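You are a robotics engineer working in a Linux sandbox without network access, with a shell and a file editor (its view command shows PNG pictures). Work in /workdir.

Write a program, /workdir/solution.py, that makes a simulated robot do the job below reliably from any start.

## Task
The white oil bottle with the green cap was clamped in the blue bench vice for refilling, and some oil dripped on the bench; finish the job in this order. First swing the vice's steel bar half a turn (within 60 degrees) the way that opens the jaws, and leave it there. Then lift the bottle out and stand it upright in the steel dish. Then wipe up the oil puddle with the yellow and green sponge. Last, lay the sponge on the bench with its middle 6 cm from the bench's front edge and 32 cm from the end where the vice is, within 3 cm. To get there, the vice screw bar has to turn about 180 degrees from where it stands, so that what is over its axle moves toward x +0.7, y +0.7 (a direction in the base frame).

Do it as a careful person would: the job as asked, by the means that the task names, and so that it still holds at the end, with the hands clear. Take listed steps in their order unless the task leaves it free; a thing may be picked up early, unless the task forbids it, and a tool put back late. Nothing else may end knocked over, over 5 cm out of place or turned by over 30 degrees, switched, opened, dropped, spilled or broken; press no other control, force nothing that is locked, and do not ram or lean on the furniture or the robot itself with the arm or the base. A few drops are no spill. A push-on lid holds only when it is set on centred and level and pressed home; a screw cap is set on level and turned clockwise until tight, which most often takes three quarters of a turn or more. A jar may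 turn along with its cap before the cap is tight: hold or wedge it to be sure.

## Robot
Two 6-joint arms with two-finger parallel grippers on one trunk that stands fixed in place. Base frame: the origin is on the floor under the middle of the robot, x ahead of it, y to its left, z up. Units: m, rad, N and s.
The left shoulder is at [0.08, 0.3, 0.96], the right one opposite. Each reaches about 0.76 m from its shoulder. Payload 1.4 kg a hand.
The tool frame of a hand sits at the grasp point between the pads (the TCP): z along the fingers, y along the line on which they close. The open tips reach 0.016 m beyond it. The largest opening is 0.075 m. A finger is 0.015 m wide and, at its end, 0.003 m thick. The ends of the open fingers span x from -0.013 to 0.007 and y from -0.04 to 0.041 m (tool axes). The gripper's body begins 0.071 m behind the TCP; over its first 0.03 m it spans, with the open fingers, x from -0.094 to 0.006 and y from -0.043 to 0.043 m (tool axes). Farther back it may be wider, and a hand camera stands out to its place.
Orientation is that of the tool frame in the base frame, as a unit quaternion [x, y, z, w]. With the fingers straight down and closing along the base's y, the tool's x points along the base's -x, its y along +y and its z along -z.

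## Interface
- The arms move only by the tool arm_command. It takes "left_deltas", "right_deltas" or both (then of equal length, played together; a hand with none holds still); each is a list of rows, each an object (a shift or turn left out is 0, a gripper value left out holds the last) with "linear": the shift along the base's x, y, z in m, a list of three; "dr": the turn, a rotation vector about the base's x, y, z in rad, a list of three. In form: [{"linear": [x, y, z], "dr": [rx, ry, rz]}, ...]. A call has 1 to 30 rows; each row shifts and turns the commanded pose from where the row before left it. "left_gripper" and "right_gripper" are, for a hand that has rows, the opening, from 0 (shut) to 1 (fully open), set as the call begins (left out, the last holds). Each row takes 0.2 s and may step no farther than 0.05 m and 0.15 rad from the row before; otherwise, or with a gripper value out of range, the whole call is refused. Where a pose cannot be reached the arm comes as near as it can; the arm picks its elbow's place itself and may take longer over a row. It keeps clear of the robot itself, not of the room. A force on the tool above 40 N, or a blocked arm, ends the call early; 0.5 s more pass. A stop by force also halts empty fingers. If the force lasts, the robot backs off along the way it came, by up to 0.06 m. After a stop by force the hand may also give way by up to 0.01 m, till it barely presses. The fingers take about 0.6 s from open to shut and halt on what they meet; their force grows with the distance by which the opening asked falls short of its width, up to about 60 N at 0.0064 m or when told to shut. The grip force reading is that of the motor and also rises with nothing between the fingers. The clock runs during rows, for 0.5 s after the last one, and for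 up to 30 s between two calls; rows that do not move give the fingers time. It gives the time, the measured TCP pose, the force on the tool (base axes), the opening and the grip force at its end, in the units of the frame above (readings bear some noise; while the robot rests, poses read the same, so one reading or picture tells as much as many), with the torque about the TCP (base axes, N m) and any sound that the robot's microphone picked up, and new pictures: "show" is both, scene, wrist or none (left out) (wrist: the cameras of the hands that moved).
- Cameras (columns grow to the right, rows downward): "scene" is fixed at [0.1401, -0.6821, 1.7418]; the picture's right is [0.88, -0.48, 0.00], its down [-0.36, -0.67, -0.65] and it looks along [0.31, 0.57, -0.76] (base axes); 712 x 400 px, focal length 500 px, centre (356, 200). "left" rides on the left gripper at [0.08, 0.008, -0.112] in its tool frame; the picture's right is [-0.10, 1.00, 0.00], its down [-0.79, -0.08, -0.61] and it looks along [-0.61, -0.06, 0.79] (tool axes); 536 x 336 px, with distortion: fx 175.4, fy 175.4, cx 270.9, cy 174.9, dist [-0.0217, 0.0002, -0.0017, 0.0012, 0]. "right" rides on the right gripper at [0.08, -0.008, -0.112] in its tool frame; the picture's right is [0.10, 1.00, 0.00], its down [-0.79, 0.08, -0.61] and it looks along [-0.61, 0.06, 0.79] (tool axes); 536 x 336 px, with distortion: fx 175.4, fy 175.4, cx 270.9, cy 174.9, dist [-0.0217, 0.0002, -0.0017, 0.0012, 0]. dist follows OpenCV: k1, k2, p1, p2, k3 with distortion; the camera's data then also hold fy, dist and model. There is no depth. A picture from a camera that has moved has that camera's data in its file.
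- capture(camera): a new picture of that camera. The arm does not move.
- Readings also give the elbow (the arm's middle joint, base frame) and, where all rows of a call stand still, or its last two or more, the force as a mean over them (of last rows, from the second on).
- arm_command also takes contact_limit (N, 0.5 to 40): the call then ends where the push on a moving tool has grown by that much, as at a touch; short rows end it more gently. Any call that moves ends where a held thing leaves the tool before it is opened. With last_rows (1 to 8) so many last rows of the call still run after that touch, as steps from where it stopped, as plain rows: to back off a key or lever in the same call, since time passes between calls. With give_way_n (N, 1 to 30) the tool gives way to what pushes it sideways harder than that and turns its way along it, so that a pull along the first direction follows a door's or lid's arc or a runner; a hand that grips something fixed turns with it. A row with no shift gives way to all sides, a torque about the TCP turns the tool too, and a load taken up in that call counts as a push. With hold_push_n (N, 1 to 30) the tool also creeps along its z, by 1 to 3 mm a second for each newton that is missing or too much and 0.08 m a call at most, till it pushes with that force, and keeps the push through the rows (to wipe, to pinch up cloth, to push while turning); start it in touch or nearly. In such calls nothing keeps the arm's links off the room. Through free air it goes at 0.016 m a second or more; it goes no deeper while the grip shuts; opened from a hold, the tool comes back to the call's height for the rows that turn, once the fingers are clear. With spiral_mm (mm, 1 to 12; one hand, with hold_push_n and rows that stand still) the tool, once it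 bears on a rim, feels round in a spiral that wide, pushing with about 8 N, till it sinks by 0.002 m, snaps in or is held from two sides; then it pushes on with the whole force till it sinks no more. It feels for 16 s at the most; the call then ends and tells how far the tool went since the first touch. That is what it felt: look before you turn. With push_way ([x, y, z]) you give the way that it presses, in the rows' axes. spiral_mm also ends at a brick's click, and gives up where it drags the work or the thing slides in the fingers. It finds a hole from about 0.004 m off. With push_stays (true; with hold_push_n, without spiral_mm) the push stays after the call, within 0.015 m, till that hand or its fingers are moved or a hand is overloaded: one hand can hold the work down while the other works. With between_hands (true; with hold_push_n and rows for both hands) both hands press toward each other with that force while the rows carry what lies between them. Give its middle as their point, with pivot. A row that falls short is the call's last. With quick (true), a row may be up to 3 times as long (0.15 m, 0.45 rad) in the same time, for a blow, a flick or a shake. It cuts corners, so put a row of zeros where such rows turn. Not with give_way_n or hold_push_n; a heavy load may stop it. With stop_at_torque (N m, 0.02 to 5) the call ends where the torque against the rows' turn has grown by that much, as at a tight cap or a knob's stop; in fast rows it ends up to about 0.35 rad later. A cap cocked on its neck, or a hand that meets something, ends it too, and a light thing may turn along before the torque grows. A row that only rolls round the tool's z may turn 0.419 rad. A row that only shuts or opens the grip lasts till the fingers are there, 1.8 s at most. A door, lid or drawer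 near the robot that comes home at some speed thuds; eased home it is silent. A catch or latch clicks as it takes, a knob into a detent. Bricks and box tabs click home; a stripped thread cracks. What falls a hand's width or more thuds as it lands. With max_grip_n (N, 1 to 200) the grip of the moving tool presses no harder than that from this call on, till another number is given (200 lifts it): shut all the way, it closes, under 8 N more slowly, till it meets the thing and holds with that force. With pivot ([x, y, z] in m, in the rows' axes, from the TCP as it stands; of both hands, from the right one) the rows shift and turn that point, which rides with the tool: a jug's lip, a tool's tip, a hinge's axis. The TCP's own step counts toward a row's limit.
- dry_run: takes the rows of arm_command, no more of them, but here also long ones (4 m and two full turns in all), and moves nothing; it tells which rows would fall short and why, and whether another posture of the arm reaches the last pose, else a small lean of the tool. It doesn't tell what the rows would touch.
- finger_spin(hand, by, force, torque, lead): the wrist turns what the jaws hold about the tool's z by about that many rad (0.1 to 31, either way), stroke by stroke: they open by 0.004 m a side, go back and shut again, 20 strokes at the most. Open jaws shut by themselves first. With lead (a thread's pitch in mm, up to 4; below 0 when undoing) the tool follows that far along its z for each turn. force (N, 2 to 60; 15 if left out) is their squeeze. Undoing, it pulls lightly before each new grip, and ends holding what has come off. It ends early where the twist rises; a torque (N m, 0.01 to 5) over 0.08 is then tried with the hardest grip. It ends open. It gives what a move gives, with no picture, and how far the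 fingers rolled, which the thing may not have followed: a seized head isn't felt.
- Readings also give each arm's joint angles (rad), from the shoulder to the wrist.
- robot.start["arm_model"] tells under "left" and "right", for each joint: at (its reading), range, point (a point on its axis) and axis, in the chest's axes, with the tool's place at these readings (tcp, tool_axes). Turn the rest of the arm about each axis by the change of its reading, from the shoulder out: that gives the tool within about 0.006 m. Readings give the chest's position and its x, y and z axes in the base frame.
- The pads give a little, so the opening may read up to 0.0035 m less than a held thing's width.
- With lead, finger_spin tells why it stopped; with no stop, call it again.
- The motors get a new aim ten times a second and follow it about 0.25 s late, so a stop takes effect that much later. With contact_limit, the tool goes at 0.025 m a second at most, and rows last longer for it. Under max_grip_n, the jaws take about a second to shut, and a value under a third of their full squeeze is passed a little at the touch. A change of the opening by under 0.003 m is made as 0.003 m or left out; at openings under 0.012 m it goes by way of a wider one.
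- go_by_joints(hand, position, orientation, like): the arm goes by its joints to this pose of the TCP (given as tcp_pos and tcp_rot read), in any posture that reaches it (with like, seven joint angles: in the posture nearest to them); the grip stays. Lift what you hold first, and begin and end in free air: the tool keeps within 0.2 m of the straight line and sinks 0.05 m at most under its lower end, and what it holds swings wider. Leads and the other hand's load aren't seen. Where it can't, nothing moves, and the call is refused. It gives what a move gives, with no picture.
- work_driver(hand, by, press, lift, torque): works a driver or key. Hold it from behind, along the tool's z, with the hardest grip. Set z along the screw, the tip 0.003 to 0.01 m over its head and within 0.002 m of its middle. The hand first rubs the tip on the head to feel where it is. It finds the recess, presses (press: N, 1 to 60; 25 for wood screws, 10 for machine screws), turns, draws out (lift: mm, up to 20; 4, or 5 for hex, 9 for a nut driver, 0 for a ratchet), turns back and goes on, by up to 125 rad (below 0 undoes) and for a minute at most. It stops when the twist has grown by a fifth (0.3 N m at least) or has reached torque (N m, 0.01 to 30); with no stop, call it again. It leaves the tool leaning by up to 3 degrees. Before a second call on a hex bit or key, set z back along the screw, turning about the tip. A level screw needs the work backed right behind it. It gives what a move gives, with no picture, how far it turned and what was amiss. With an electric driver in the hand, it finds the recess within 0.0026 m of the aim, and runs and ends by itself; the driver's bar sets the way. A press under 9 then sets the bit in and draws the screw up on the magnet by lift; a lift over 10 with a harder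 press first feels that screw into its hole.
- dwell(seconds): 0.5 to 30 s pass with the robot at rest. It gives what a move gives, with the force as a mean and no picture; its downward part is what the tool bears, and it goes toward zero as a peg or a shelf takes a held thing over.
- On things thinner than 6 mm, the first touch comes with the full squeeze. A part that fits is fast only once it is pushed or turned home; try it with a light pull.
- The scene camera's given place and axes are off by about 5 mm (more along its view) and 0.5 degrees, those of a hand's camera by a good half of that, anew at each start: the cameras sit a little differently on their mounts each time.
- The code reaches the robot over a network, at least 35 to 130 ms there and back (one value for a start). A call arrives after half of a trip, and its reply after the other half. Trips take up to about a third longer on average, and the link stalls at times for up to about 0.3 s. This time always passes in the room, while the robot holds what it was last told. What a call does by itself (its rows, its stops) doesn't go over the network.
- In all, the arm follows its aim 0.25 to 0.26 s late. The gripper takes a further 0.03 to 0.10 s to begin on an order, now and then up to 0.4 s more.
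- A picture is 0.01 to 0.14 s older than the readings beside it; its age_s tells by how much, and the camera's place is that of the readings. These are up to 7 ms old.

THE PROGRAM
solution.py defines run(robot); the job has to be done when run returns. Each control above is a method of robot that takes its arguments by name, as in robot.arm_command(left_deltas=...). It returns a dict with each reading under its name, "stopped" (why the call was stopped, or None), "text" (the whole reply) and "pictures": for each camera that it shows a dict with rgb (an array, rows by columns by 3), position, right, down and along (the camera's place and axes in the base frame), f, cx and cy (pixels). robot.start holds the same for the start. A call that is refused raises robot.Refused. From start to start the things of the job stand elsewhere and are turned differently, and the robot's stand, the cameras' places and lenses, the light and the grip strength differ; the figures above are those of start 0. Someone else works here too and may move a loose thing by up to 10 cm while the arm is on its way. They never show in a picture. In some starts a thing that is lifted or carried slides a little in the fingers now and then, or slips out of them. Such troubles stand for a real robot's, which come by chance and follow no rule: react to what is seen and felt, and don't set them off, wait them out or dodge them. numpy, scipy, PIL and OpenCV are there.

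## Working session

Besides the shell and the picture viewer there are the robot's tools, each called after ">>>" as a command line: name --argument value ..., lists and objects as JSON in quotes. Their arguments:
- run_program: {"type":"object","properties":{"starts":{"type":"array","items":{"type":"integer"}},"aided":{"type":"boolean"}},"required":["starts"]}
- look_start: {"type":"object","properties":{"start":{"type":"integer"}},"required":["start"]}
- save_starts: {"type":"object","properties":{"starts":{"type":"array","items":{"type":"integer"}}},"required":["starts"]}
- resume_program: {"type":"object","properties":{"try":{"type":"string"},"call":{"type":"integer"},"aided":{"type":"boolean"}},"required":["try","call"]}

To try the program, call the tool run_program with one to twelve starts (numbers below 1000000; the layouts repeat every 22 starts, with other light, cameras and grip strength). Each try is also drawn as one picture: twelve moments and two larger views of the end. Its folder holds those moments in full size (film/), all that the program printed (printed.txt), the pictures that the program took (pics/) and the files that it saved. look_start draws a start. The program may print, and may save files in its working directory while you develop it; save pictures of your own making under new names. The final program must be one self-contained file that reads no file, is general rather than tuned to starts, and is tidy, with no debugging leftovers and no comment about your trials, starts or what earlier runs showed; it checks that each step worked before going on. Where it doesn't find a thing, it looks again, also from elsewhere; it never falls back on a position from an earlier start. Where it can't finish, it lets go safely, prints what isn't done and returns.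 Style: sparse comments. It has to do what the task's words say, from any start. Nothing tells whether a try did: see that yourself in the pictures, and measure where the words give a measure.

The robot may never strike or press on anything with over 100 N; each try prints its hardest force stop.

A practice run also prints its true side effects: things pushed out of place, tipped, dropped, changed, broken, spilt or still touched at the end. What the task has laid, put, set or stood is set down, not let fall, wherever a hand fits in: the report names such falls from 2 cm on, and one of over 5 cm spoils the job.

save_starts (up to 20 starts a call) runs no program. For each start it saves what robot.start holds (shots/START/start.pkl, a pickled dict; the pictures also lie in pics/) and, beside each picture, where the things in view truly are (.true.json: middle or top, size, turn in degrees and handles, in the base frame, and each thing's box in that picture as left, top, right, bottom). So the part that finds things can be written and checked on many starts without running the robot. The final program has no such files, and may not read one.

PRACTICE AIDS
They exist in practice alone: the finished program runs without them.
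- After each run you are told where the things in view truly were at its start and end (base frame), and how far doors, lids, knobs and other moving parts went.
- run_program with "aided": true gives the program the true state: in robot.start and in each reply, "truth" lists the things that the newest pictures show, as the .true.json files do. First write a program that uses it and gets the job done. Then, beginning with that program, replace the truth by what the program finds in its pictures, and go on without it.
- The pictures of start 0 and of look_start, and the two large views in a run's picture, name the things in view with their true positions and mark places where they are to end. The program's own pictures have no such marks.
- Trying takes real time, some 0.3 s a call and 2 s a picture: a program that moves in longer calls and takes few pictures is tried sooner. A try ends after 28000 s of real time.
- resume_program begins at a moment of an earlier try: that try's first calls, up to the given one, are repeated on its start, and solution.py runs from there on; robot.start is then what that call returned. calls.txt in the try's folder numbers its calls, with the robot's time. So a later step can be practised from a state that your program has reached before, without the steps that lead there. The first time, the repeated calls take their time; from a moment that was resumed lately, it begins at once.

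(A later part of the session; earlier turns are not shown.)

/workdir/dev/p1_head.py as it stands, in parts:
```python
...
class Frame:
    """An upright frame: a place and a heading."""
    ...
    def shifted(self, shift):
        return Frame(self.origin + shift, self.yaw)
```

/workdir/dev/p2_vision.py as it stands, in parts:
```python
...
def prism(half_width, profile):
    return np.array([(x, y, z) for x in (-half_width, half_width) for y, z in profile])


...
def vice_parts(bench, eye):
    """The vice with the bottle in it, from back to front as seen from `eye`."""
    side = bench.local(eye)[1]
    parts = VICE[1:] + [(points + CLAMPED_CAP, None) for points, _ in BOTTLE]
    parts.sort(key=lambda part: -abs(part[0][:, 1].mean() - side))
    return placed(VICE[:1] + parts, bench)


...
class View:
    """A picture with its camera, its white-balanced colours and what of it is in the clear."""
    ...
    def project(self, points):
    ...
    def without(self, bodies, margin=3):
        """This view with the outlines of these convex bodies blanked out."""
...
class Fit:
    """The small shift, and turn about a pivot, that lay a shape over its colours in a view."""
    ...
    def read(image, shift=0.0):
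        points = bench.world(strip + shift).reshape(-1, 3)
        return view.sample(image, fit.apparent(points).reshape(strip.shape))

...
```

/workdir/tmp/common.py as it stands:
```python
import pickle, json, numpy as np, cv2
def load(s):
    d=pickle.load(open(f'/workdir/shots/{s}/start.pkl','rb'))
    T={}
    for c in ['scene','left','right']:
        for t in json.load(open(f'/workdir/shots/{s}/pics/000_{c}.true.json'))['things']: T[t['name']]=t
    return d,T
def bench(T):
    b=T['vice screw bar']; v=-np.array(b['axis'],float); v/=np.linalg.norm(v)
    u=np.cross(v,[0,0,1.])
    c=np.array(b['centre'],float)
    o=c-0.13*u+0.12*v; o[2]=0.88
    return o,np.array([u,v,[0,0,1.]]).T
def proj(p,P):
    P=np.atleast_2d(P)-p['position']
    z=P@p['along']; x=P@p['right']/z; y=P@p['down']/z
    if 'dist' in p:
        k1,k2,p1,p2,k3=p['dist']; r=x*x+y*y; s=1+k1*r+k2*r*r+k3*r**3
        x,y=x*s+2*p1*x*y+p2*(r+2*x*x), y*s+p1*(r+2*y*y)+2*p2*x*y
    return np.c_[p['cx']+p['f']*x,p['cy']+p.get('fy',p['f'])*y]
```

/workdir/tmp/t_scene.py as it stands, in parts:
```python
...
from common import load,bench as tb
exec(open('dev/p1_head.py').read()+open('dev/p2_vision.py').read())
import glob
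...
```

View /workdir/tmp/v.png

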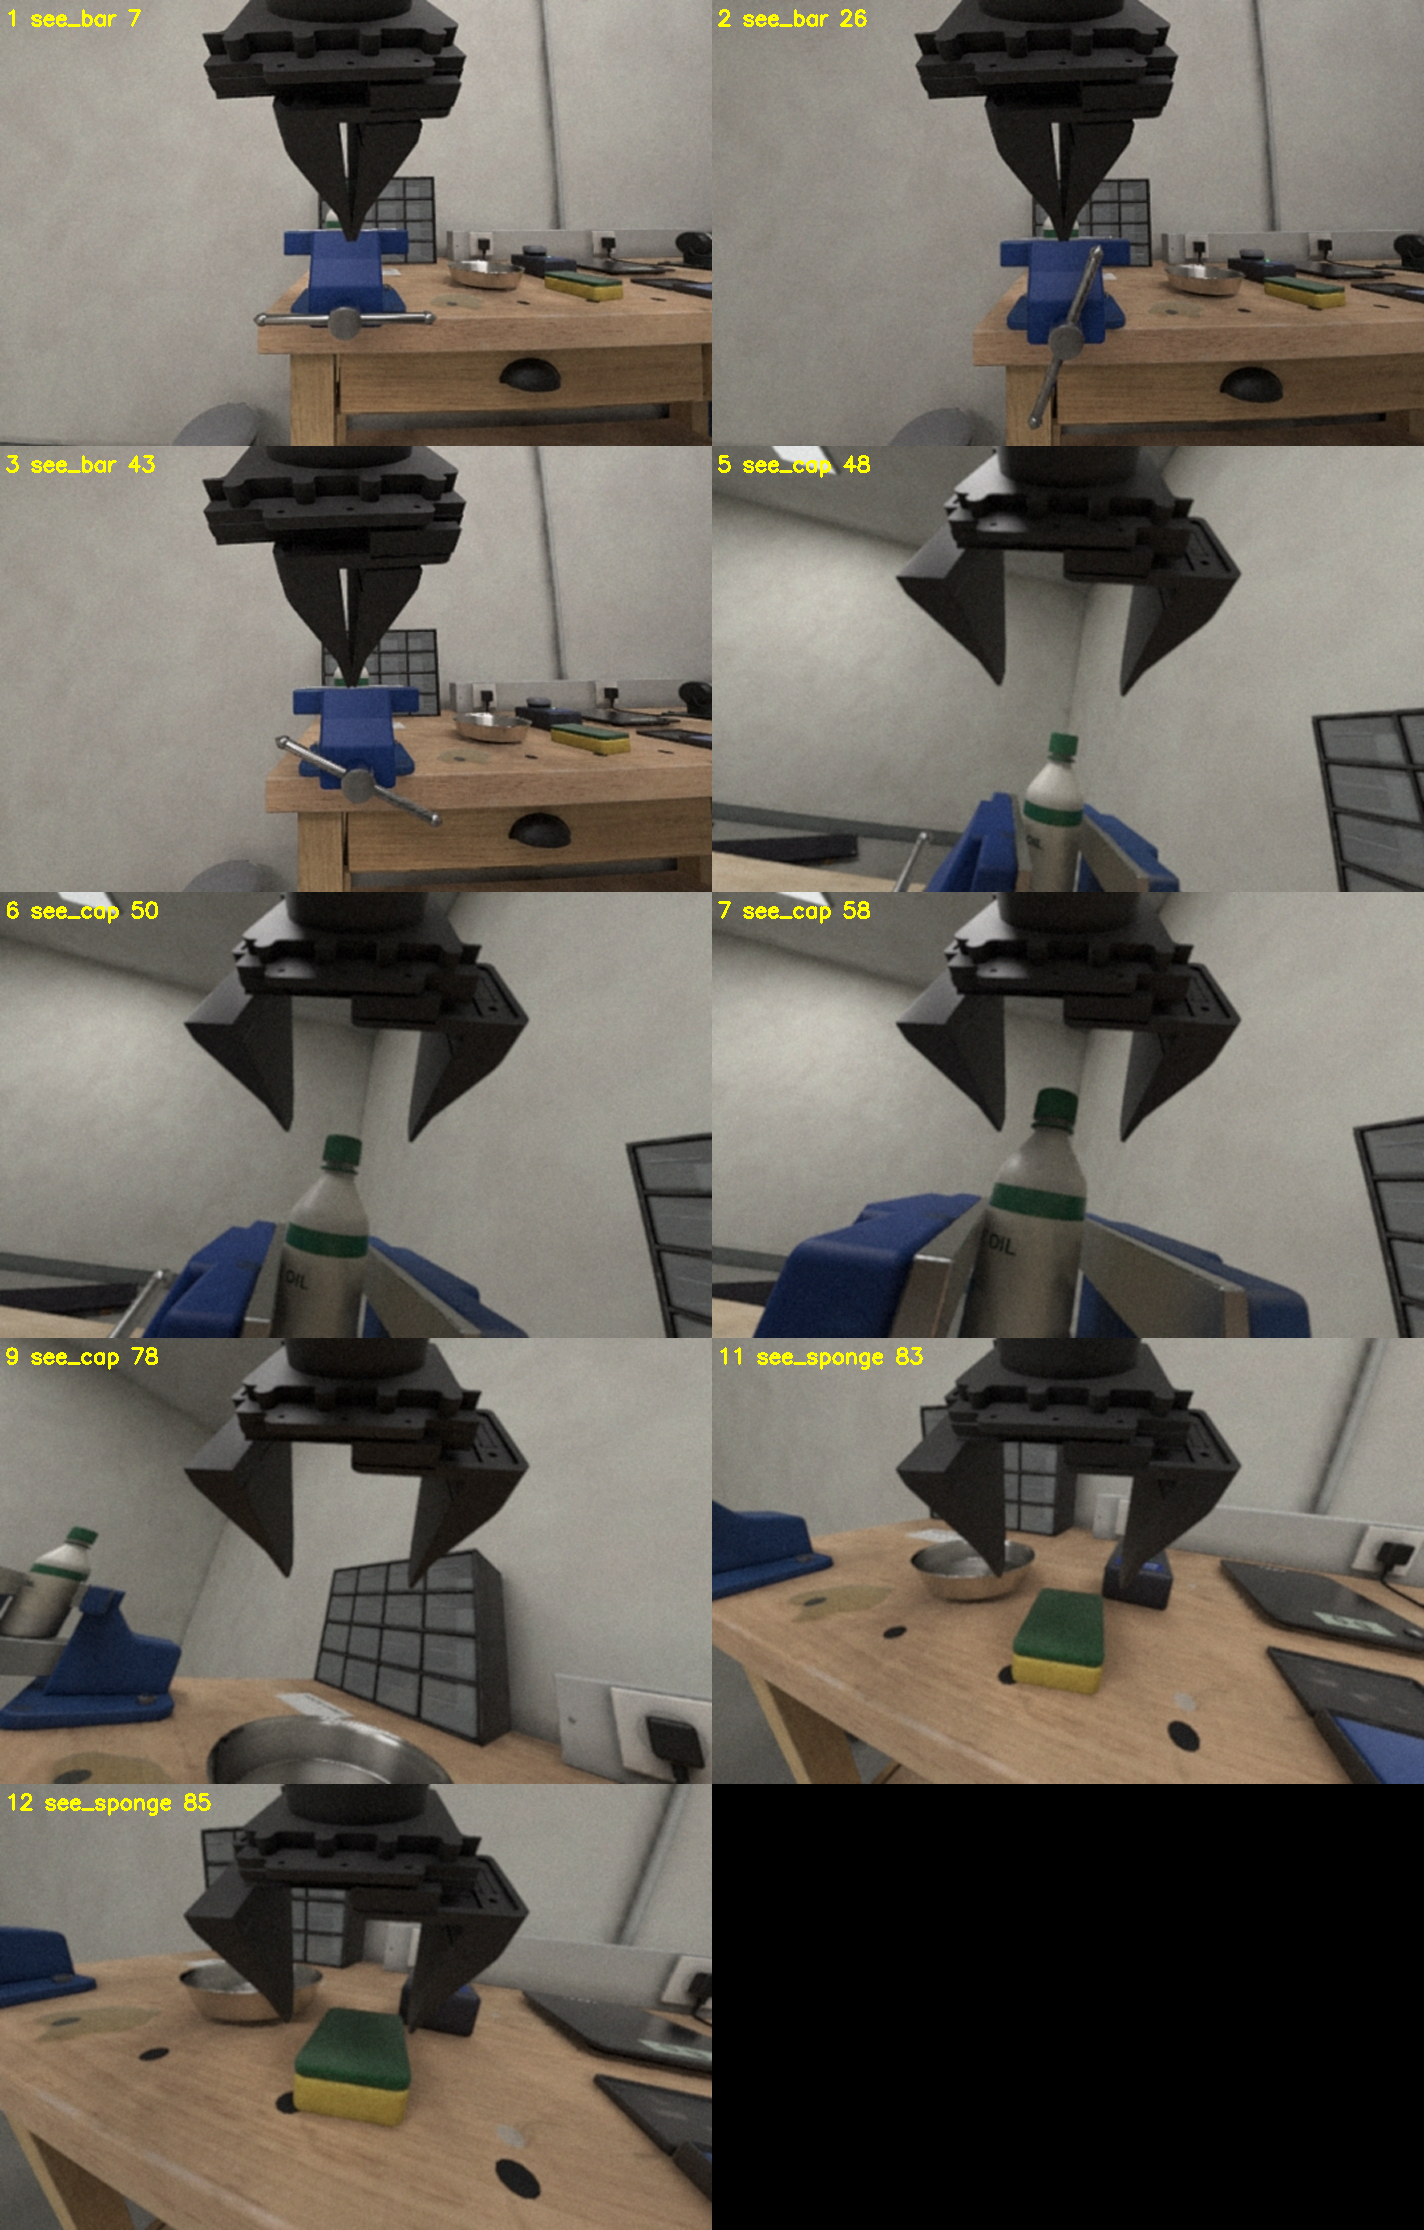

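```bash
cd /workdir && awk -F'[][ ]' '$2>=63 || $2<=12' runs/007_start0/log.txt | cut -c1-150; cat dev/e2.py dev/e3.py; cat runs/006_start0/printed.txt | cut -c1-220 | head -60
```

```text
[1 6]       . left [0.397 0.301 0.885] lead [ 0.  -0.1  0. ] gap 0.0000 gf 0.200 F [0.8, -0.9, 0.4]
[2 12]       . right [ 0.307 -0.298  0.884] lead [ 0.  -0.1  0. ] gap 0.0000 gf 45.900 F [0.3, 0.0, 0.5]
[2 12] route left 12 clear 0.191
[3 14]       . left [0.325 0.369 1.102] lead [-4.2  0.7 -1.6] gap 0.0000 gf 0.000 F [1.7, -0.9, 1.8]
[3 14] route right 18 clear 0.036
[4 19]       . right [ 0.175 -0.545  1.098] lead [-0.9  0.2  2.1] gap 0.0000 gf 46.300 F [0.6, 1.6, -2.0]
[5 19] survey [ 0.671 -0.009  0.88 ] -134.918 front -0.002 dish [ 0.586 -0.337  0.88 ] sponge [ 0.431 -0.392  0.88 ]
[5 19] bar plan left 0 30
[5 19] route left 14 clear 0.044
[6 23]       . left [0.529 0.132 1.009] lead [ 3.5 -2.7  1.6] gap 0.0000 gf 0.000 F [-6.4, 1.4, -2.3]
[7 23] vice fit [ 8.1  1.3 17.7] [1.1 5.  2.6] 0.805 0.831
[7 23] bar angle 165.000 0.401 end -0.127 hub [0.594 0.078 0.944] TRUE [0.587 0.078 0.926] 2880.000
[7 23] route left 6 clear 0.019
[8 25]       . left [0.579 0.139 0.988] lead [ 3.  -2.5  0.5] gap 0.0000 gf 0.100 F [-8.4, 1.5, -2.4]
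[9 26]       . left [0.623 0.096 0.993] lead [ 0.9 -0.6 -3.7] gap 0.0000 gf 0.000 F [-8.3, 1.3, -1.9]
[10 27]       . left [0.622 0.098 0.991] lead [-0.4 -0.7 -6.2] gap 0.0000 gf 0.000 F [-5.4, 0.3, -1.6]
[11 28]       . left [0.625 0.103 0.975] lead [ 2.3  1.1 -1.7] gap 0.0000 gf 0.100 F [-5.8, 0.7, -0.5]
[11 28]    peg 142 51 4 lead [ 2.  1. -2.] 2880.000
[12 29]       . left [0.633 0.111 0.968] lead [ 2.5 -0.4 -1.5] gap 0.0000 gf 0.000 F [-6.8, 0.6, 0.1]
[12 29]    peg 155 57 4 lead [ 2. -0. -1.] 2880.000
[63 95]       . right [ 0.629 -0.018  1.152] lead [-1.1 -3.6  8. ] gap 0.0000 gf 2.200 F [7.2, 3.8, 2.7]
[63 95] lift 0.000 [0.656 0.012 1.004] 0
[63 95] route right 17 clear 0.026
[64 101]       . right [ 0.588 -0.326  1.077] lead [-0.1 -2.   3.5] gap 0.0000 gf 1.200 F [7.2, -1.1, 3.0]
[65 101] over dish 0.000 [ 0.583 -0.34   0.88 ] [ 0.587 -0.332  0.901] [0.656 0.012 1.004] 0
[66 103]       . right [ 0.586 -0.326  1.042] lead [ 2.2 -1.5 -6.7] gap 0.0000 gf 2.100 F [-2.0, -0.1, 0.9]
[67 104]       . right [ 0.589 -0.326  1.031] lead [ 1.5 -0.7 -5.8] gap 0.0000 gf 1.800 F [-2.1, 0.3, 1.9]
[68 105]       . right [ 0.588 -0.326  1.026] lead [ 1.8 -0.3 -5.5] gap 0.0000 gf 1.800 F [-0.1, 0.3, 2.1]
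[69 106]       . right [ 0.59  -0.326  1.021] lead [ 0.8  0.3 -5.4] gap 0.0000 gf 1.700 F [1.0, 0.5, 0.9]
[70 107]       . right [ 0.588 -0.326  1.016] lead [ 0.9  0.4 -5.8] gap 0.0000 gf 2.100 F [-1.0, 0.3, 2.7]
[71 108]       . right [ 0.588 -0.324  1.011] lead [ 1.3 -0.6 -5.7] gap 0.0000 gf 2.400 F [-4.0, -0.7, 1.3]
[72 109]       . right [ 0.589 -0.325  1.007] lead [ 0.8 -0.7 -6.4] gap 0.0000 gf 1.600 F [0.8, -0.6, 2.8]
[73 110]       . right [ 0.589 -0.326  1.001] lead [ 0.7 -0.5 -5.8] gap 0.0000 gf 1.700 F [0.2, -0.4, 1.9]
[74 111]       . right [ 0.589 -0.326  0.996] lead [ 0.6 -0.2 -5.1] gap 0.0000 gf 1.500 F [0.6, -0.2, 0.4]
[74 111] touch -0.025 [ 0.001 -0.    -0.005]
[75 112]       . right [ 0.589 -0.326  0.995] lead [ 0.6 -0.2 -4.9] gap 0.0000 gf 1.700 F [-0.6, 0.5, 2.1]
[76 113]       . right [ 0.589 -0.326  0.996] lead [ 0.4 -0.3 -5. ] gap 0.0750 gf 0.000 F [0.2, -1.7, 1.2]
[77 114]       . right [ 0.534 -0.324  1.034] lead [-2.7  1.1  0.5] gap 0.0750 gf 0.000 F [4.7, 0.4, 0.5]
[78 114] route right 18 clear 0.043
[79 119]       . right [ 0.173 -0.544  1.097] lead [ 1.6 -0.3  3.3] gap 0.0750 gf 0.100 F [1.3, 0.9, -1.9]
[80 119] oil 500 [ 0.431 -0.392  0.88 ] [ 0.433 -0.385  0.896]
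[80 119] sponge plan right 56.000
[80 119] route right 15 clear 0.036
[81 122]       . right [ 0.401 -0.359  0.974] lead [-0.3 -1.3 -4. ] gap 0.0750 gf 0.100 F [0.5, -1.9, 2.4]
[82 124]       . right [ 0.401 -0.359  0.974] lead [-0.2 -1.3 -3.9] gap 0.0750 gf 0.100 F [1.4, -0.9, 2.8]
[83 124] sponge fit [ 8.8  0.1 -9.4] [3.4 2.8 3.3] 0.908 1.000 err [ 9.3  3.4 -2.2]
[84 125]       . right [ 0.423 -0.369  0.936] lead [ 0.8 -1.1 -3.6] gap 0.0750 gf 0.100 F [-1.8, 1.7, 1.4]
[85 125] sponge fit [-3.7 -3.2 -1.3] [1.6 2.3 3.7] 0.900 1.000 err [ 5.6  0.2 -3.5]
[86 127]       . right [ 0.44  -0.386  0.903] lead [-0.9 -0.3 -5.2] gap 0.0750 gf 0.100 F [0.7, 1.0, 1.6]
[87 128]       . right [ 0.438 -0.385  0.899] lead [-0.5 -0.4 -2.2] gap 0.0750 gf 0.200 F [3.5, -0.1, 1.4]
[88 128]       . right [ 0.438 -0.385  0.899] lead [-0.1 -0.2  0.6] gap 0.0750 gf 0.200 F [-0.3, 1.5, -0.9]
[89 129]       . right [ 0.438 -0.385  0.899] lead [ 0.4 -0.2  3.1] gap 0.0750 gf 0.100 F [2.1, -0.3, -1.6]
[90 130]       . right [ 0.437 -0.385  0.899] lead [ 1.7 -0.3  6. ] gap 0.0750 gf 0.100 F [-2.7, 0.3, -2.5]
[91 131]       . right [ 0.438 -0.384  0.902] lead [ 1.8 -1.   5.8] gap 0.0750 gf 0.300 F [1.1, -0.8, -1.5]
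[92 136]       . right [ 0.44  -0.385  0.907] lead [ 0.4 -0.4  0.5] gap 0.0336 gf 8.700 F [1.6, 0.1, 0.7]
[92 136] gripped 0.034 8.700
[93 137]       . right [ 0.438 -0.384  0.949] lead [ 1.5 -0.2  7.6] gap 0.0321 gf 9.400 F [-0.9, -0.3, -4.2]
[93 137] route right 19 clear 0.025
[94 141]       . right [ 0.588 -0.134  0.943] lead [ 4.5  3.1 -1.8] gap 0.0321 gf 9.100 F [-3.5, -1.2, -0.9]
[95 143]       . right [ 0.597 -0.129  0.909] lead [ 0.1  1.1 -5. ] gap 0.0323 gf 9.400 F [-5.9, -2.2, -0.6]
[96 144]       . right [ 0.597 -0.131  0.908] lead [-4.3  0.6 -7.7] gap 0.0323 gf 10.300 F [3.4, 0.5, 1.3]
[97 144]       . right [ 0.596 -0.13   0.908] lead [-7.8 -0.9 -9.8] gap 0.0323 gf 10.000 F [1.1, -0.5, 0.5]
[98 145]       . right [ 0.596 -0.13   0.906] lead [-11.2  -1.8 -10.8] gap 0.0323 gf 10.500 F [10.1, 2.2, 2.6]
[99 146]       . right [ 0.597 -0.13   0.902] lead [-15.9  -3.2 -21.4] gap 0.0324 gf 11.000 F [8.5, 1.4, 4.9]
[99 146]    wipe [5. 1. 0.] 0.032 [ 0.596 -0.131  0.896]
[100 149]       . right [ 0.606 -0.189  0.901] lead [-14.8 -26.8 -24.7] gap 0.0324 gf 10.300 F [0.7, 3.6, 3.3]
[100 149]    wipe [-1. 24. -1.] 0.032 [ 0.603 -0.184  0.897]
[101 150]       . right [ 0.606 -0.216  0.902] lead [-13.6 -23.7 -27. ] gap 0.0323 gf 10.300 F [-5.9, 2.4, 2.9]
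[101 150]    wipe [-1. -3.  0.] 0.032 [ 0.604 -0.211  0.897]
[102 151]       . right [ 0.603 -0.217  0.901] lead [-25.2 -22.3 -25.8] gap 0.0324 gf 10.500 F [7.2, 3.1, 4.9]
[102 151]    wipe [12. -1. -0.] 0.032 [ 0.602 -0.213  0.897]
[103 152]       . right [ 0.596 -0.221  0.902] lead [-29.7 -17.3 -26.5] gap 0.0323 gf 10.400 F [10.9, 3.6, 4.5]
[103 152]    wipe [ 4. -5.  0.] 0.032 [ 0.595 -0.218  0.897]
[104 153]       . right [ 0.593 -0.221  0.902] lead [-31.9 -12.2 -25.9] gap 0.0323 gf 11.000 F [6.2, 1.8, 2.7]
[104 153]    wipe [ 2. -5.  0.] 0.032 [ 0.594 -0.219  0.897]
[105 156]       . right [ 0.567 -0.164  0.902] lead [-20.7  15.5 -26.5] gap 0.0323 gf 10.600 F [-4.0, -4.4, 3.8]
[105 156]    wipe [-11. -28.   1.] 0.032 [ 0.567 -0.17   0.897]
[106 157]       . right [ 0.571 -0.139  0.902] lead [-13.2  18.  -25.9] gap 0.0323 gf 10.700 F [-1.2, -3.6, 4.4]
[106 157]    wipe [-7. -3.  1.] 0.032 [ 0.57  -0.145  0.897]
[107 158]       . right [ 0.574 -0.136  0.901] lead [ -8.9  17.7 -25.1] gap 0.0324 gf 11.200 F [-4.9, -3.1, 5.5]
[107 158]    wipe [-4.  0. -0.] 0.032 [ 0.572 -0.142  0.896]
[108 160]       . right [ 0.573 -0.139  0.94 ] lead [ 1.   2.7 11.7] gap 0.0323 gf 9.200 F [0.5, -0.6, -2.0]
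[108 160] route right 17 clear 0.052
[109 164]       . right [ 0.321 -0.37   1.1  ] lead [-0.3  0.1  0.1] gap 0.0321 gf 9.800 F [0.9, 1.3, 2.1]
[110 164] oil left 0
[110 164] route right 16 clear 0.035
[111 168]       . right [ 0.578 -0.183  0.944] lead [ 6.2  2.9 -2.3] gap 0.0323 gf 9.700 F [-6.3, -0.5, -2.1]
[112 169]       . right [ 0.589 -0.179  0.927] lead [ 1.4  2.  -8.1] gap 0.0323 gf 9.500 F [-5.5, -2.2, -0.2]
[113 169]       . right [ 0.586 -0.179  0.918] lead [-0.   1.4 -4.8] gap 0.0323 gf 10.100 F [-6.6, -1.4, -1.4]
[114 170]       . right [ 0.585 -0.18   0.916] lead [ 0.2  2.1 -7.4] gap 0.0323 gf 9.700 F [4.9, 1.7, 2.1]
[115 171]       . right [ 0.586 -0.179  0.911] lead [-0.   2.  -7.4] gap 0.0323 gf 9.400 F [5.6, 1.0, 2.4]
[116 172]       . right [ 0.586 -0.178  0.908] lead [-0.7  0.8 -9.2] gap 0.0323 gf 9.900 F [-2.3, -1.4, 3.7]
[117 173]       . right [ 0.588 -0.179  0.905] lead [ -2.8   0.1 -11.2] gap 0.0323 gf 10.100 F [-6.0, -1.5, 1.1]
[118 174]       . right [ 0.588 -0.179  0.904] lead [ -4.9  -0.1 -15.3] gap 0.0323 gf 10.300 F [-5.2, -0.5, 3.0]
[119 175]       . right [ 0.588 -0.179  0.903] lead [ -6.9  -0.8 -19.3] gap 0.0323 gf 10.900 F [-2.6, -1.1, 3.5]
[119 175] touch 0.002 [-0.007 -0.001 -0.019]
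[120 176]       . right [ 0.585 -0.18   0.907] lead [-4.8  0.3 -9.1] gap 0.0323 gf 10.100 F [-6.9, -1.6, -0.8]
[121 177]       . right [ 0.583 -0.18   0.902] lead [-2.   0.7 -4.4] gap 0.0750 gf 0.000 F [0.8, 0.0, 1.0]
[122 179]       . right [ 0.553 -0.187  0.966] lead [-2.8 -0.5  6.1] gap 0.0750 gf 0.000 F [4.3, 1.1, -0.1]
[122 179] route right 22 clear 0.043
[123 184]       . right [ 0.176 -0.547  1.101] lead [-2.   2.8 -0.6] gap 0.0750 gf 0.100 F [0.8, -1.6, 0.7]
[124 184] laid [5.3 1.6 0. ]
def run(robot):
    b=Rob(robot)
    T,o,B,hv=truth_frame(robot.start['truth'])
    W=lambda *x:o+B@np.array(x)
    def tr(name):
        for t in b.last['truth']:
            if t['name']==name: return t
    def fix(h,tag=''):
        p,R=b.pose(h); c,C=b.cmd[h]
    p,R=b.pose('left'); b.go('left',p+[0,0,0.10],grip=0,tag='up')
    Rb=tool(hv+5,30)
    A=lambda a,v=-0.115,r=0.058:W(0.13+r*np.cos(np.radians(a)),v,0.046+r*np.sin(np.radians(a)))
    b.go('left',A(155,-0.18),Rb,tag='pre'); b.go('left',A(155),tag='in',step=0.015)
    for a in range(165,246,10):
        b.go('left',A(a),step=0.005,tag=f'a{a}'); print('   bar',(tr('vice screw bar') or {}).get('now'))
    b.snap('left','p1'); b.snap('scene')
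    b.go('left',A(235,-0.18),tag='out'); b.go('left',A(25,-0.18),tag='over'); b.snap('left','p2')
    b.go('left',A(25),tag='in',step=0.015)
    for a in range(40,176,15):
        b.go('left',A(a),step=0.005,tag=f'a{a}'); print('   bar',(tr('vice screw bar') or {}).get('now'))
    b.snap('left','p3')
    b.go('left',A(160,-0.18),tag='out'); b.snap('left','p4')
    b.go('left',[0.35,0.35,1.0],tool(0,60),tag='park')
    p,R=b.pose('right'); b.go('right',p+[0,0,0.15],tag='up')
    cap=np.array(T['lid']['centre']); Rg=tool(28,12)
    b.go('right',cap-0.08*Rg[:,2],Rg,tag='pre'); b.snap('right','pre')
    b.go('right',cap,tag='at',step=0.015); b.snap('right','at')
    b.go('right',cap,grip=0,max_grip_n=30,tag='grip'); b.go('right',cap,tag='grip'); b.snap('right','grip')
    b.go('right',cap+[0,0,0.03],step=0.01,tag='lift'); r=b.snap('right','lift'); b.last['truth']=r['truth']; print(tr('silicone oil bottle'))
    b.go('right',cap+[0,0,0.07]+0.1*B[:,0],step=0.015,tag='lift'); r=b.snap('scene'); b.last['truth']=r['truth']; print(tr('silicone oil bottle'))
    di=np.array(T['steel parts dish']['centre']); Rd=tool(-3,12)
    b.go('right',[di[0],di[1],1.07],Rd,tag='over'); r=b.snap('right','overdish'); b.last['truth']=r['truth']; print(tr('silicone oil bottle'))
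    b.go('right',[di[0],di[1],0.99],contact_limit=5,step=0.01,tag='down'); r=b.snap('scene'); b.last['truth']=r['truth']; print(tr('silicone oil bottle'))
    b.snap('right','indish')
    c=b.cmd['right'][0]
    b.go('right',c,grip=1,tag='open'); b.go('right',c-0.06*Rd[:,2]+[0,0,0.04],tag='back'); r=b.snap('scene'); b.last['truth']=r['truth']; print(tr('silicone oil bottle'))
def run(robot):
    b=Rob(robot)
    T,o,B,hv=truth_frame(robot.start['truth'])
    W=lambda *x:o+B@np.array(x)
    def look(cam,tag):
        r=b.snap(cam,tag)
        for t in r['truth']:
            if t['name']=='sponge': print('   SPONGE',t['centre'],t['corners'],t['top_z'])
    h='right'
    p,R=b.pose(h); b.go(h,p+[0,0,0.12],tag='up')
    sp=np.array(T['sponge']['centre']); co=np.array(T['sponge']['corners']); e=max([co[1]-co[0],co[2]-co[1]],key=lambda x:np.linalg.norm(x[:2]))
    hd=(np.degrees(np.arctan2(e[1],e[0]))+90)%180-90
    Rs=tool(hd,45); g=np.array([sp[0],sp[1],0.88+0.025])
    b.go(h,g-0.07*Rs[:,2],Rs,tag='pre'); look(h,'pre')
    servo(b,h,g,Rs,tag='at'); look(h,'at')
    rel(b,h,[0,0,0],grip=0,max_grip_n=15,tag='grip'); rel(b,h,[0,0,0],tag='grip'); look(h,'grip')
    rel(b,h,[0,0,0.07],tag='lift'); look(h,'lift')
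    Rw=tool(12,45); f=np.array([np.cos(0.21),np.sin(0.21),0]); l=np.cross(UP,f)
    c=W(0.31,0.07,0.025)
    b.go(h,c+0.05*l+[0,0,0.05],Rw,tag='over'); look(h,'over')
    servo(b,h,c+0.05*l+[0,0,0.008],Rw,tag='near'); look(h,'near')
    for i in range(4):
        rel(b,h,[0,0,-0.008],0.02*l,tag='press')
    look(h,'pressed')
    for i in range(4):
        rel(b,h,-0.025*l,step=0.008,tag='wipe')
    look(h,'wiped')
    b.go(h,c-0.08*f+[0,0,0.08],Rw,tag='up'); look(h,'after')
    b.go(h,[0.3,-0.45,1.05],tool(-20,45),tag='away'); look('scene','after')
up t=1.5 right p=[ 0.3039 -0.2983  1.0022] err=[-2.8 -0.1 -2.1] rerr=[-0.1  0.6  0. ] F=[-1.4, -1.0, -2.0] T=[0.01, -0.03, -0.01] gap=0.075 gf=0.1 q=[0.003, 0.066, 0.0, 1.67, 1.408, 1.566, -0.005] 
pre t=4.0 right p=[ 0.3935 -0.3574  0.9535] err=[ 1.3 -0.5 -1. ] rerr=[0.2 0.6 0.5] F=[2.1, -0.2, 1.2] T=[0.01, 0.1, 0.02] gap=0.075 gf=0.1 q=[-0.035, -0.185, 0.0, 2.236, 0.4, 1.955, 0.421] 
   SPONGE [0.433, -0.385, 0.896] [[0.454, -0.435, 0.909], [0.487, -0.386, 0.883], [0.413, -0.335, 0.883], [0.38, -0.385, 0.897]] 0.912
at t=5.3 right p=[ 0.4317 -0.385   0.9053] err=[-1.3  0.   0.3] rerr=[ 0.   0.1 -0.1] F=[-2.4, 1.9, 0.6] T=[0.03, 0.12, -0.04] gap=0.075 gf=0.0 q=[-0.119, 0.035, 0.0, 2.244, 0.14, 1.908, 0.358] 
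  final [-1.3  0.   0.3]
   SPONGE [0.433, -0.385, 0.896] [[0.454, -0.435, 0.909], [0.487, -0.386, 0.883], [0.413, -0.335, 0.883], [0.38, -0.385, 0.897]] 0.912
grip t=9.7 right p=[ 0.4353 -0.3859  0.9072] err=[ 2.3 -0.9  2.2] rerr=[-0.3 -0.4 -0.1] F=[-1.2, 0.6, 1.8] T=[0.03, 0.07, -0.01] gap=0.0307 gf=8.8 q=[-0.12, 0.038, 0.0, 2.239, 0.129, 1.908, 0.354] 
grip t=10.5 right p=[ 0.4353 -0.386   0.9072] err=[ 2.3 -1.   2.2] rerr=[-0.3 -0.4 -0.1] F=[-0.6, 1.1, 1.8] T=[-0.02, 0.07, 0.03] gap=0.0307 gf=9.1 q=[-0.12, 0.038, 0.0, 2.239, 0.129, 1.908, 0.354] 
   SPONGE [0.435, -0.387, 0.898] [[0.451, -0.437, 0.886], [0.488, -0.384, 0.885], [0.42, -0.337, 0.888], [0.382, -0.39, 0.886]] 0.916
lift t=11.7 right p=[ 0.4338 -0.3856  0.9686] err=[ 0.8 -0.6 -6.4] rerr=[-0.1  0.6  0.1] F=[-1.8, 0.0, -3.4] T=[0.02, -0.13, -0.04] gap=0.0278 gf=9.4 q=[-0.119, -0.035, 0.0, 2.046, 0.415, 1.908, 0.353] 
   SPONGE [0.434, -0.388, 0.956] [[0.449, -0.437, 0.945], [0.486, -0.384, 0.944], [0.42, -0.338, 0.947], [0.382, -0.391, 0.944]] 0.976
over t=14.3 right p=[ 0.5832 -0.1378  0.9574] err=[-0.4 -3.1  2.4] rerr=[ 0.  -0.7 -0.5] F=[-8.3, -3.6, -2.9] T=[0.04, -0.07, -0.04] gap=0.0278 gf=9.5 q=[0.319, 0.546, 0.0, 1.379, 0.426, 1.656, 0.082] 
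   SPONGE [0.587, -0.138, 0.944] [[0.633, -0.162, 0.935], [0.621, -0.098, 0.933], [0.541, -0.114, 0.934], [0.553, -0.178, 0.932]] 0.965
near t=15.4 right p=[ 0.5842 -0.1368  0.9197] err=[ 0.6 -2.1  6.7] rerr=[ 0.  -0.5 -0.5] F=[1.8, -1.0, 1.5] T=[-0.05, 0.1, -0.07] gap=0.0278 gf=9.3 q=[0.321, 0.578, 0.0, 1.478, 0.293, 1.656, 0.082] 
  fix [ 0.6 -2.1  6.7] t=16.1 right p=[ 0.5844 -0.1349  0.9125] err=[ 1.3 -2.2  6.2] rerr=[ 0.1 -0.5 -0.5] F=[0.2, -1.0, 2.3] T=[-0.01, 0.07, -0.05] gap=0.0278 gf=9.7 q=[0.321, 0.593, 0.0, 1.478, 0.288, 1.648, 0.08] 
  final [ 0.8 -0.2 -0.5]
   SPONGE [0.588, -0.136, 0.9] [[0.634, -0.16, 0.889], [0.621, -0.096, 0.887], [0.542, -0.112, 0.89], [0.554, -0.176, 0.888]] 0.919
press t=16.9 right p=[ 0.5857 -0.1348  0.9101] err=[ 2.6 -2.1 11.8] rerr=[ 0.3 -1.4 -0.4] F=[-9.6, -2.8, 1.4] T=[0.0, -0.07, 0.0] gap=0.0278 gf=9.6 q=[0.321, 0.604, 0.0, 1.471, 0.288, 1.648, 0.08] 
press t=17.7 right p=[ 0.5878 -0.1344  0.9082] err=[ 4.7 -1.7 17.9] rerr=[ 0.6 -2.3 -0.3] F=[-4.5, -1.4, 4.4] T=[-0.05, 0.06, -0.03] gap=0.0278 gf=9.4 q=[0.319, 0.616, 0.0, 1.456, 0.295, 1.646, 0.08] 
press t=18.5 right p=[ 0.5896 -0.1334  0.9068] err=[ 6.5 -0.7 24.5] rerr=[ 0.7 -3.1 -0.3] F=[-6.8, -2.7, 3.3] T=[-0.01, -0.05, -0.02] gap=0.0279 gf=11.0 q=[0.321, 0.63, 0.0, 1.435, 0.307, 1.646, 0.079] 
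press t=19.2 right p=[ 0.592  -0.1338  0.9049] err=[ 8.9 -1.1 30.6] rerr=[ 0.8 -4.  -0.4] F=[-7.0, -1.3, 5.3] T=[0.01, -0.15, -0.09] gap=0.0279 gf=10.3 q=[0.318, 0.642, 0.0, 1.421, 0.314, 1.646, 0.079] 
   SPONGE [0.593, -0.134, 0.897] [[0.64, -0.157, 0.885], [0.629, -0.096, 0.909], [0.547, -0.11, 0.888], [0.559, -0.174, 0.887]] 0.915
wipe t=20.7 right p=[ 0.5949 -0.1416  0.9046] err=[ 6.6 15.5 30.3] rerr=[ 2.6 -3.6  1.3] F=[-2.1, 2.4, 8.3] T=[-0.01, 0.05, -0.08] gap=0.0279 gf=10.7 q=[0.286, 0.642, 0.0, 1.421, 0.309, 1.578, 0.054] 
wipe t=22.0 right p=[ 0.6034 -0.1591  0.9057] err=[ 9.9 22.5 31.4] rerr=[ 3.6 -4.4  2.1] F=[-0.7, 3.1, 5.7] T=[0.02, 0.09, -0.07] gap=0.0279 gf=10.0 q=[0.239, 0.646, 0.0, 1.424, 0.286, 1.527, 0.021] 
wipe t=23.4 right p=[ 0.6115 -0.185   0.906 ] err=[12.8 21.  31.7] rerr=[ 3.5 -5.2  2. ] F=[-1.6, 2.6, 4.5] T=[0.0, 0.06, -0.07] gap=0.0278 gf=9.7 q=[0.185, 0.646, 0.0, 1.428, 0.272, 1.492, -0.021] 
wipe t=24.8 right p=[ 0.6173 -0.2079  0.9057] err=[13.4 22.6 31.4] rerr=[ 3.5 -5.4  2.2] F=[-6.3, 2.8, 3.9] T=[0.05, -0.02, -0.08] gap=0.0278 gf=10.5 q=[0.134, 0.653, 0.0, 1.421, 0.272, 1.456, -0.058] 
   SPONGE [0.62, -0.201, 0.898] [[0.668, -0.219, 0.883], [0.65, -0.158, 0.89], [0.574, -0.177, 0.891], [0.585, -0.24, 0.908]] 0.918
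up t=26.4 right p=[ 0.5204 -0.2013  0.9813] err=[ 4.6 -1.  -3.7] rerr=[0.1 0.1 0.4] F=[8.1, 0.6, 2.0] T=[0.0, 0.05, 0.1] gap=0.0278 gf=9.6 q=[0.209, 0.239, 0.0, 1.707, 0.412, 1.564, -0.005] 
   SPONGE [0.524, -0.202, 0.967] [[0.57, -0.225, 0.957], [0.556, -0.161, 0.955], [0.477, -0.178, 0.958], [0.49, -0.242, 0.956]] 0.988
away t=29.4 right p=[ 0.3016 -0.4497  1.0428] err=[ 1.6  0.3 -7.2] rerr=[ 0.3  0.8 -0.3] F=[1.6, 1.3, -2.2] T=[-0.07, -0.04, -0.11] gap=0.0278 gf=9.0 q=[-0.637, -0.452, 0.0, 2.066, 0.778, 1.375, -0.206] 
   SPONGE [0.303, -0.453, 1.029] [[0.329, -0.498, 1.018], [0.352, -0.436, 1.017], [0.277, -0.408, 1.02], [0.253, -0.469, 1.017]] 1.049
```

```bash
cd /workdir && cat > tmp/dv.py <<'EOF'
import sys,pickle,numpy as np,cv2,types
sys.path.insert(0,'/workdir')
src=''.join(open('/workdir/dev/'+f).read() for f in ['p1_head.py','p2_vision.py','p3_arm.py','p4_job.py'])
S=types.ModuleType('S'); 
S.__dict__.update(note=lambda *a:None,trace=lambda *a:None,keep=lambda *a:None,truth=lambda *a:np.nan)
exec(compile(src,'S','exec'),S.__dict__)
np.set_printoptions(precision=3,suppress=True,linewidth=200)
def pics(run): return pickle.load(open(f'/workdir/runs/{run}/pics.pkl','rb'))
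def handview(rec):
    cam,tag,p,st,T=rec
    pos,axes,gap,load=st['arms'][cam]
    v=S.View(p)
    fingers=[(S.FINGER+(0,gap/2,0))*(1,side,1) for side in (-1,1)]
    return v.without([pos+q@axes.T for q in fingers+[S.PALM]]),pos,axes
def draw(rec,view,parts,app=lambda x:x,k=3,im=None,col=None):
    if im is None: im=cv2.resize(rec[2]['rgb'][:,:,::-1],None,fx=k,fy=k,interpolation=cv2.INTER_CUBIC)
    for pts,c in parts:
        px=(view.project(app(pts))+0.5)*k-0.5
        cv2.polylines(im,[cv2.convexHull(np.round(px).astype(np.int32))],True,col or {'blue':(255,255,0),'green':(0,255,0),'yellow':(0,255,255),None:(0,0,255)}[c],1)
    return im
EOF
cat > tmp/t1.py <<'EOF'
from dv import *
P=pics('007_start0'); ims=[]
for i in (1,2,3):
    rec=P[i]; v,pos,axes=handview(rec); j=rec[3]['job']
    bench=S.Frame(*j['bench']).shifted(j['offset'])
    parts=S.vice_parts(bench,v.position)
    fit=S.Fit(v,parts,pos,[0.02]*3,[0.05]*3,0.035)
    print(fit.shift,fit.overlap)
    im=draw(rec,v,parts,fit.apparent,k=4)[::-1,::-1]
    m=cv2.resize((v.colours['blue']*v.clear*255+60*(1-v.clear)).astype(np.uint8),None,fx=4,fy=4)[::-1,::-1]
    ims.append(np.hstack([im[560:1250,700:1400],cv2.cvtColor(m,cv2.COLOR_GRAY2BGR)[560:1250,700:1400]]))
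cv2.imwrite('/workdir/tmp/v.png',np.vstack(ims))
EOF
cd tmp && python3 t1.py
```

```text
[0.008 0.001 0.018] 0.8049542
[-0.004  0.009 -0.01 ] 0.77011824
[-0.001  0.    -0.001] 0.7910402
```

View /workdir/tmp/v.png

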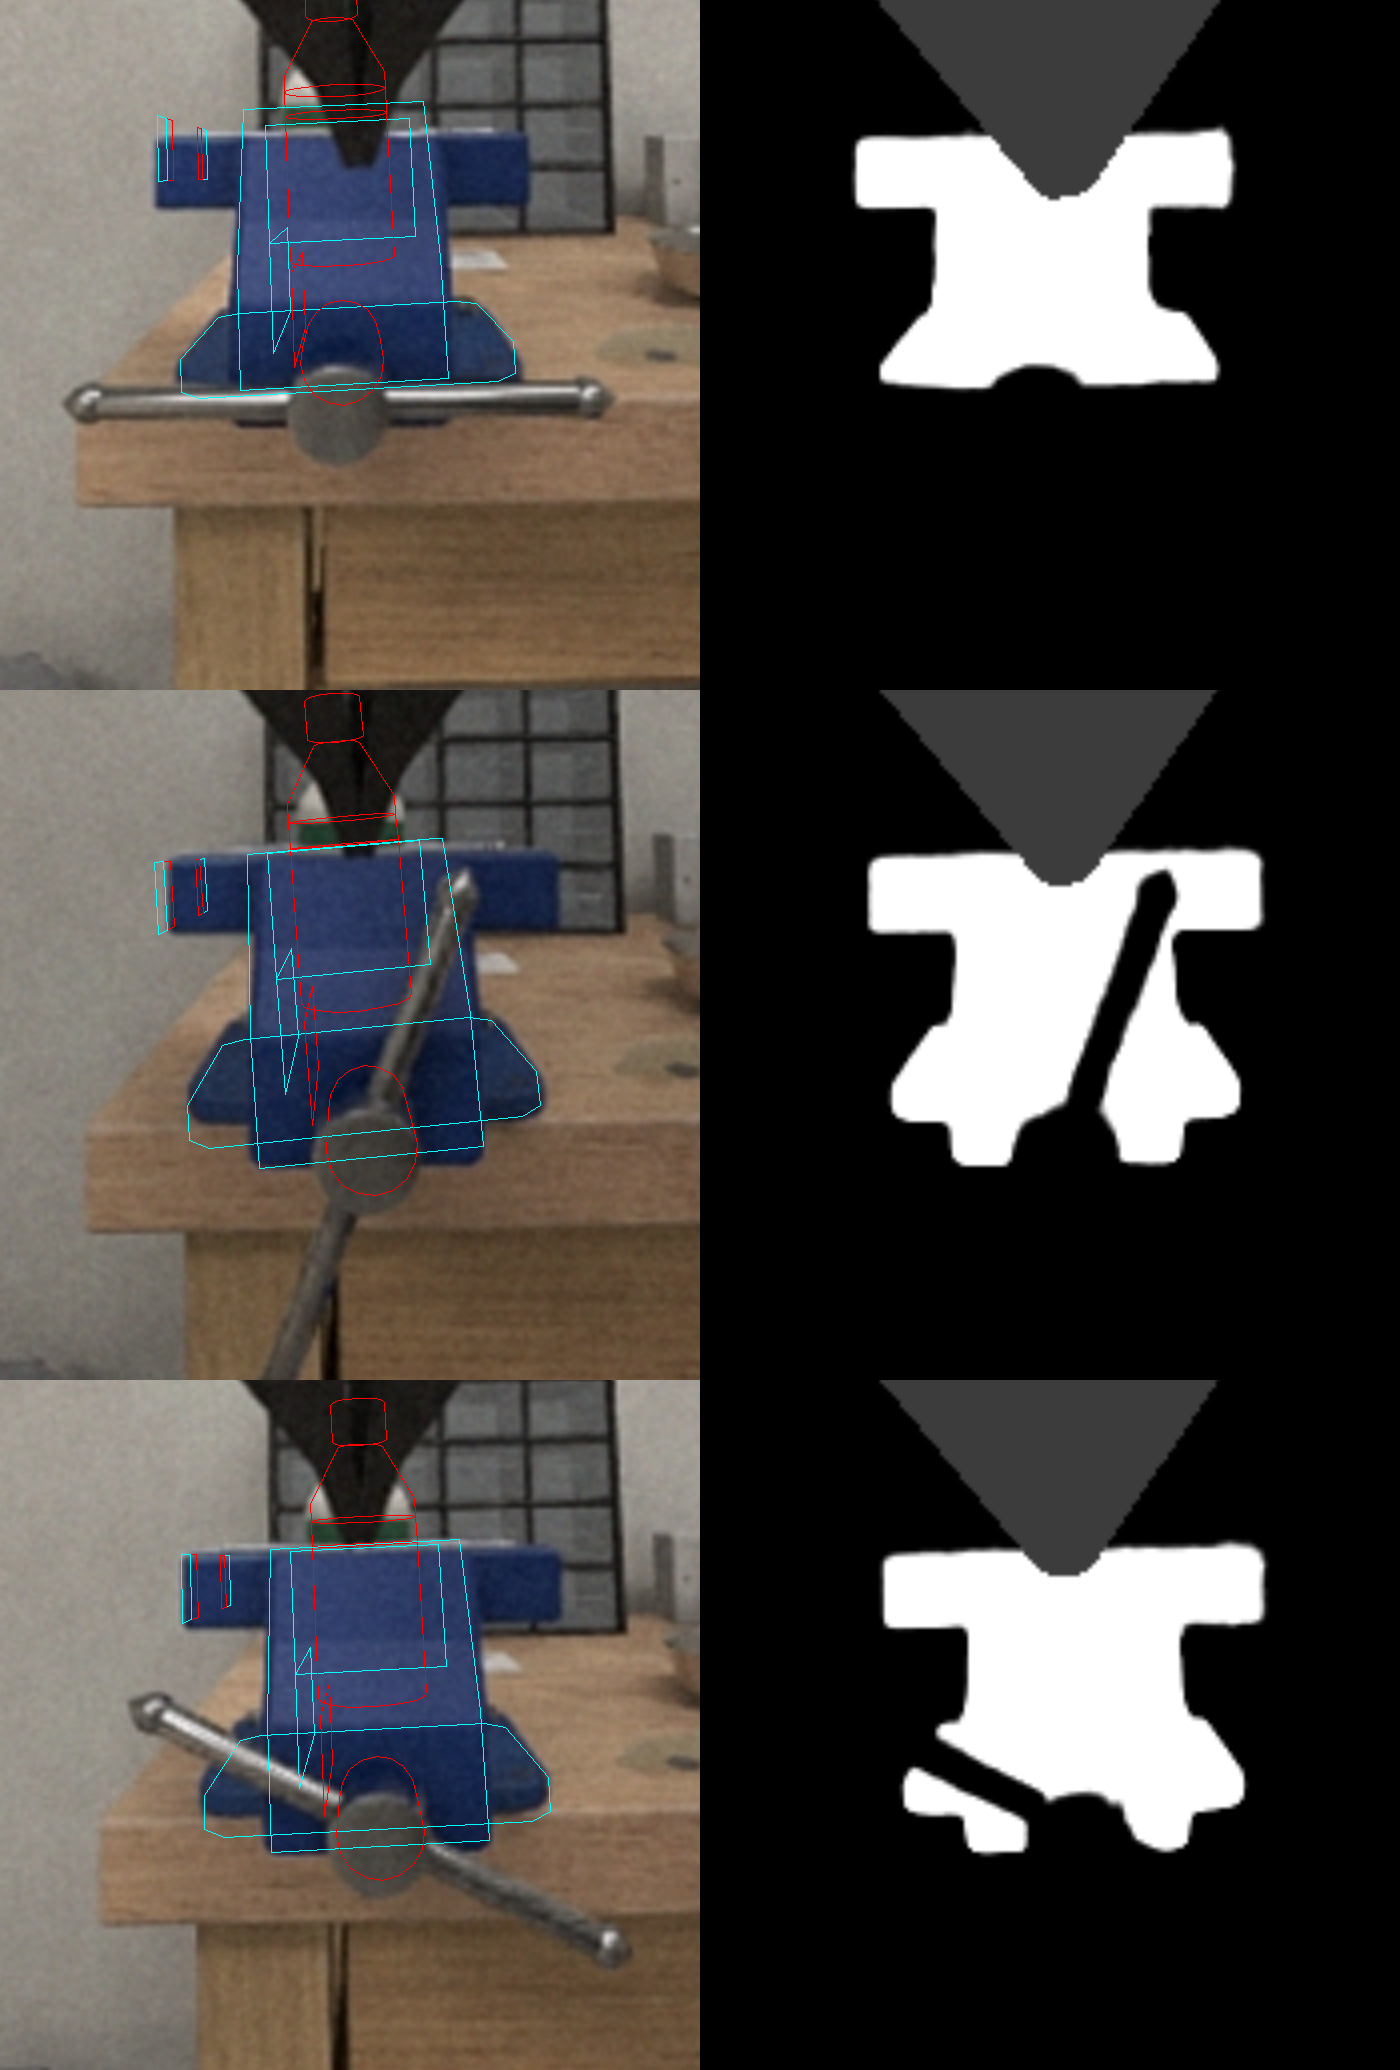

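```bash
cd /workdir && python3 - <<'EOF'
s=open('dev/p2_vision.py').read()
s=s.replace("return np.array([(x, y, z) for x in (-half_width, half_width) for y, z in profile])","return np.array([(x, y, z) for y, z in profile for x in (-half_width, half_width)])")
open('dev/p2_vision.py','w').write(s)
EOF
cd tmp && python3 t1.py && cat t_scene.py
```

```text
[ 0.012 -0.002  0.003] 0.82455045
[-0.006  0.006 -0.015] 0.827891
[-0.    -0.001 -0.005] 0.8506813
import sys,time; sys.path.insert(0,'tmp')
from common import load,bench as tb
exec(open('dev/p1_head.py').read()+open('dev/p2_vision.py').read())
import glob
for s in sorted(int(x.split('/')[1]) for x in glob.glob('shots/*')):
    if len(sys.argv)>1 and s<int(sys.argv[1]): continue
    d,T=load(s); o,B=tb(T); true=Frame(o+0.13*B[:,0],heading_of(B[:,0]))
    t=time.process_time(); v=View(d['pictures']['scene']); f=find_vice(v)
    if f is None: print(s,'NO VICE'); continue
    t1=time.process_time()-t
    ov=fit_upright(v,vice_parts(f,v.position),f)[1]
    e=f.origin-true.origin
    di=find_dish(v,f); sp=find_sponge(v,f)
    oil,bare=find_oil(v.without([p for p,c in vice_parts(f,v.position)]+([DISH+di] if di is not None else [])),f)
    co=np.array(T['sponge']['corners']); ee=max([co[1]-co[0],co[2]-co[1]],key=lambda x:np.linalg.norm(x[:2]))
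    L=f.local(oil)
    print(s,'vice',(1000*e[:2]).round(),round(np.degrees(wrap(f.yaw-true.yaw)),1),round(float(ov),2),'dish',None if di is None else (1000*(di-T['steel parts dish']['centre']-e)[:2]).round(),
      'sponge',None if sp is None else ((1000*(sp.origin-T['sponge']['centre']-e)[:2]).round().tolist(),round(np.degrees(wrap(sp.yaw-heading_of(ee),np.pi)))),'oil',len(oil),(L.min(0)[:2].round(3),L.max(0)[:2].round(3)) if len(L) else None,round(t1,1),round(time.process_time()-t,1))
```

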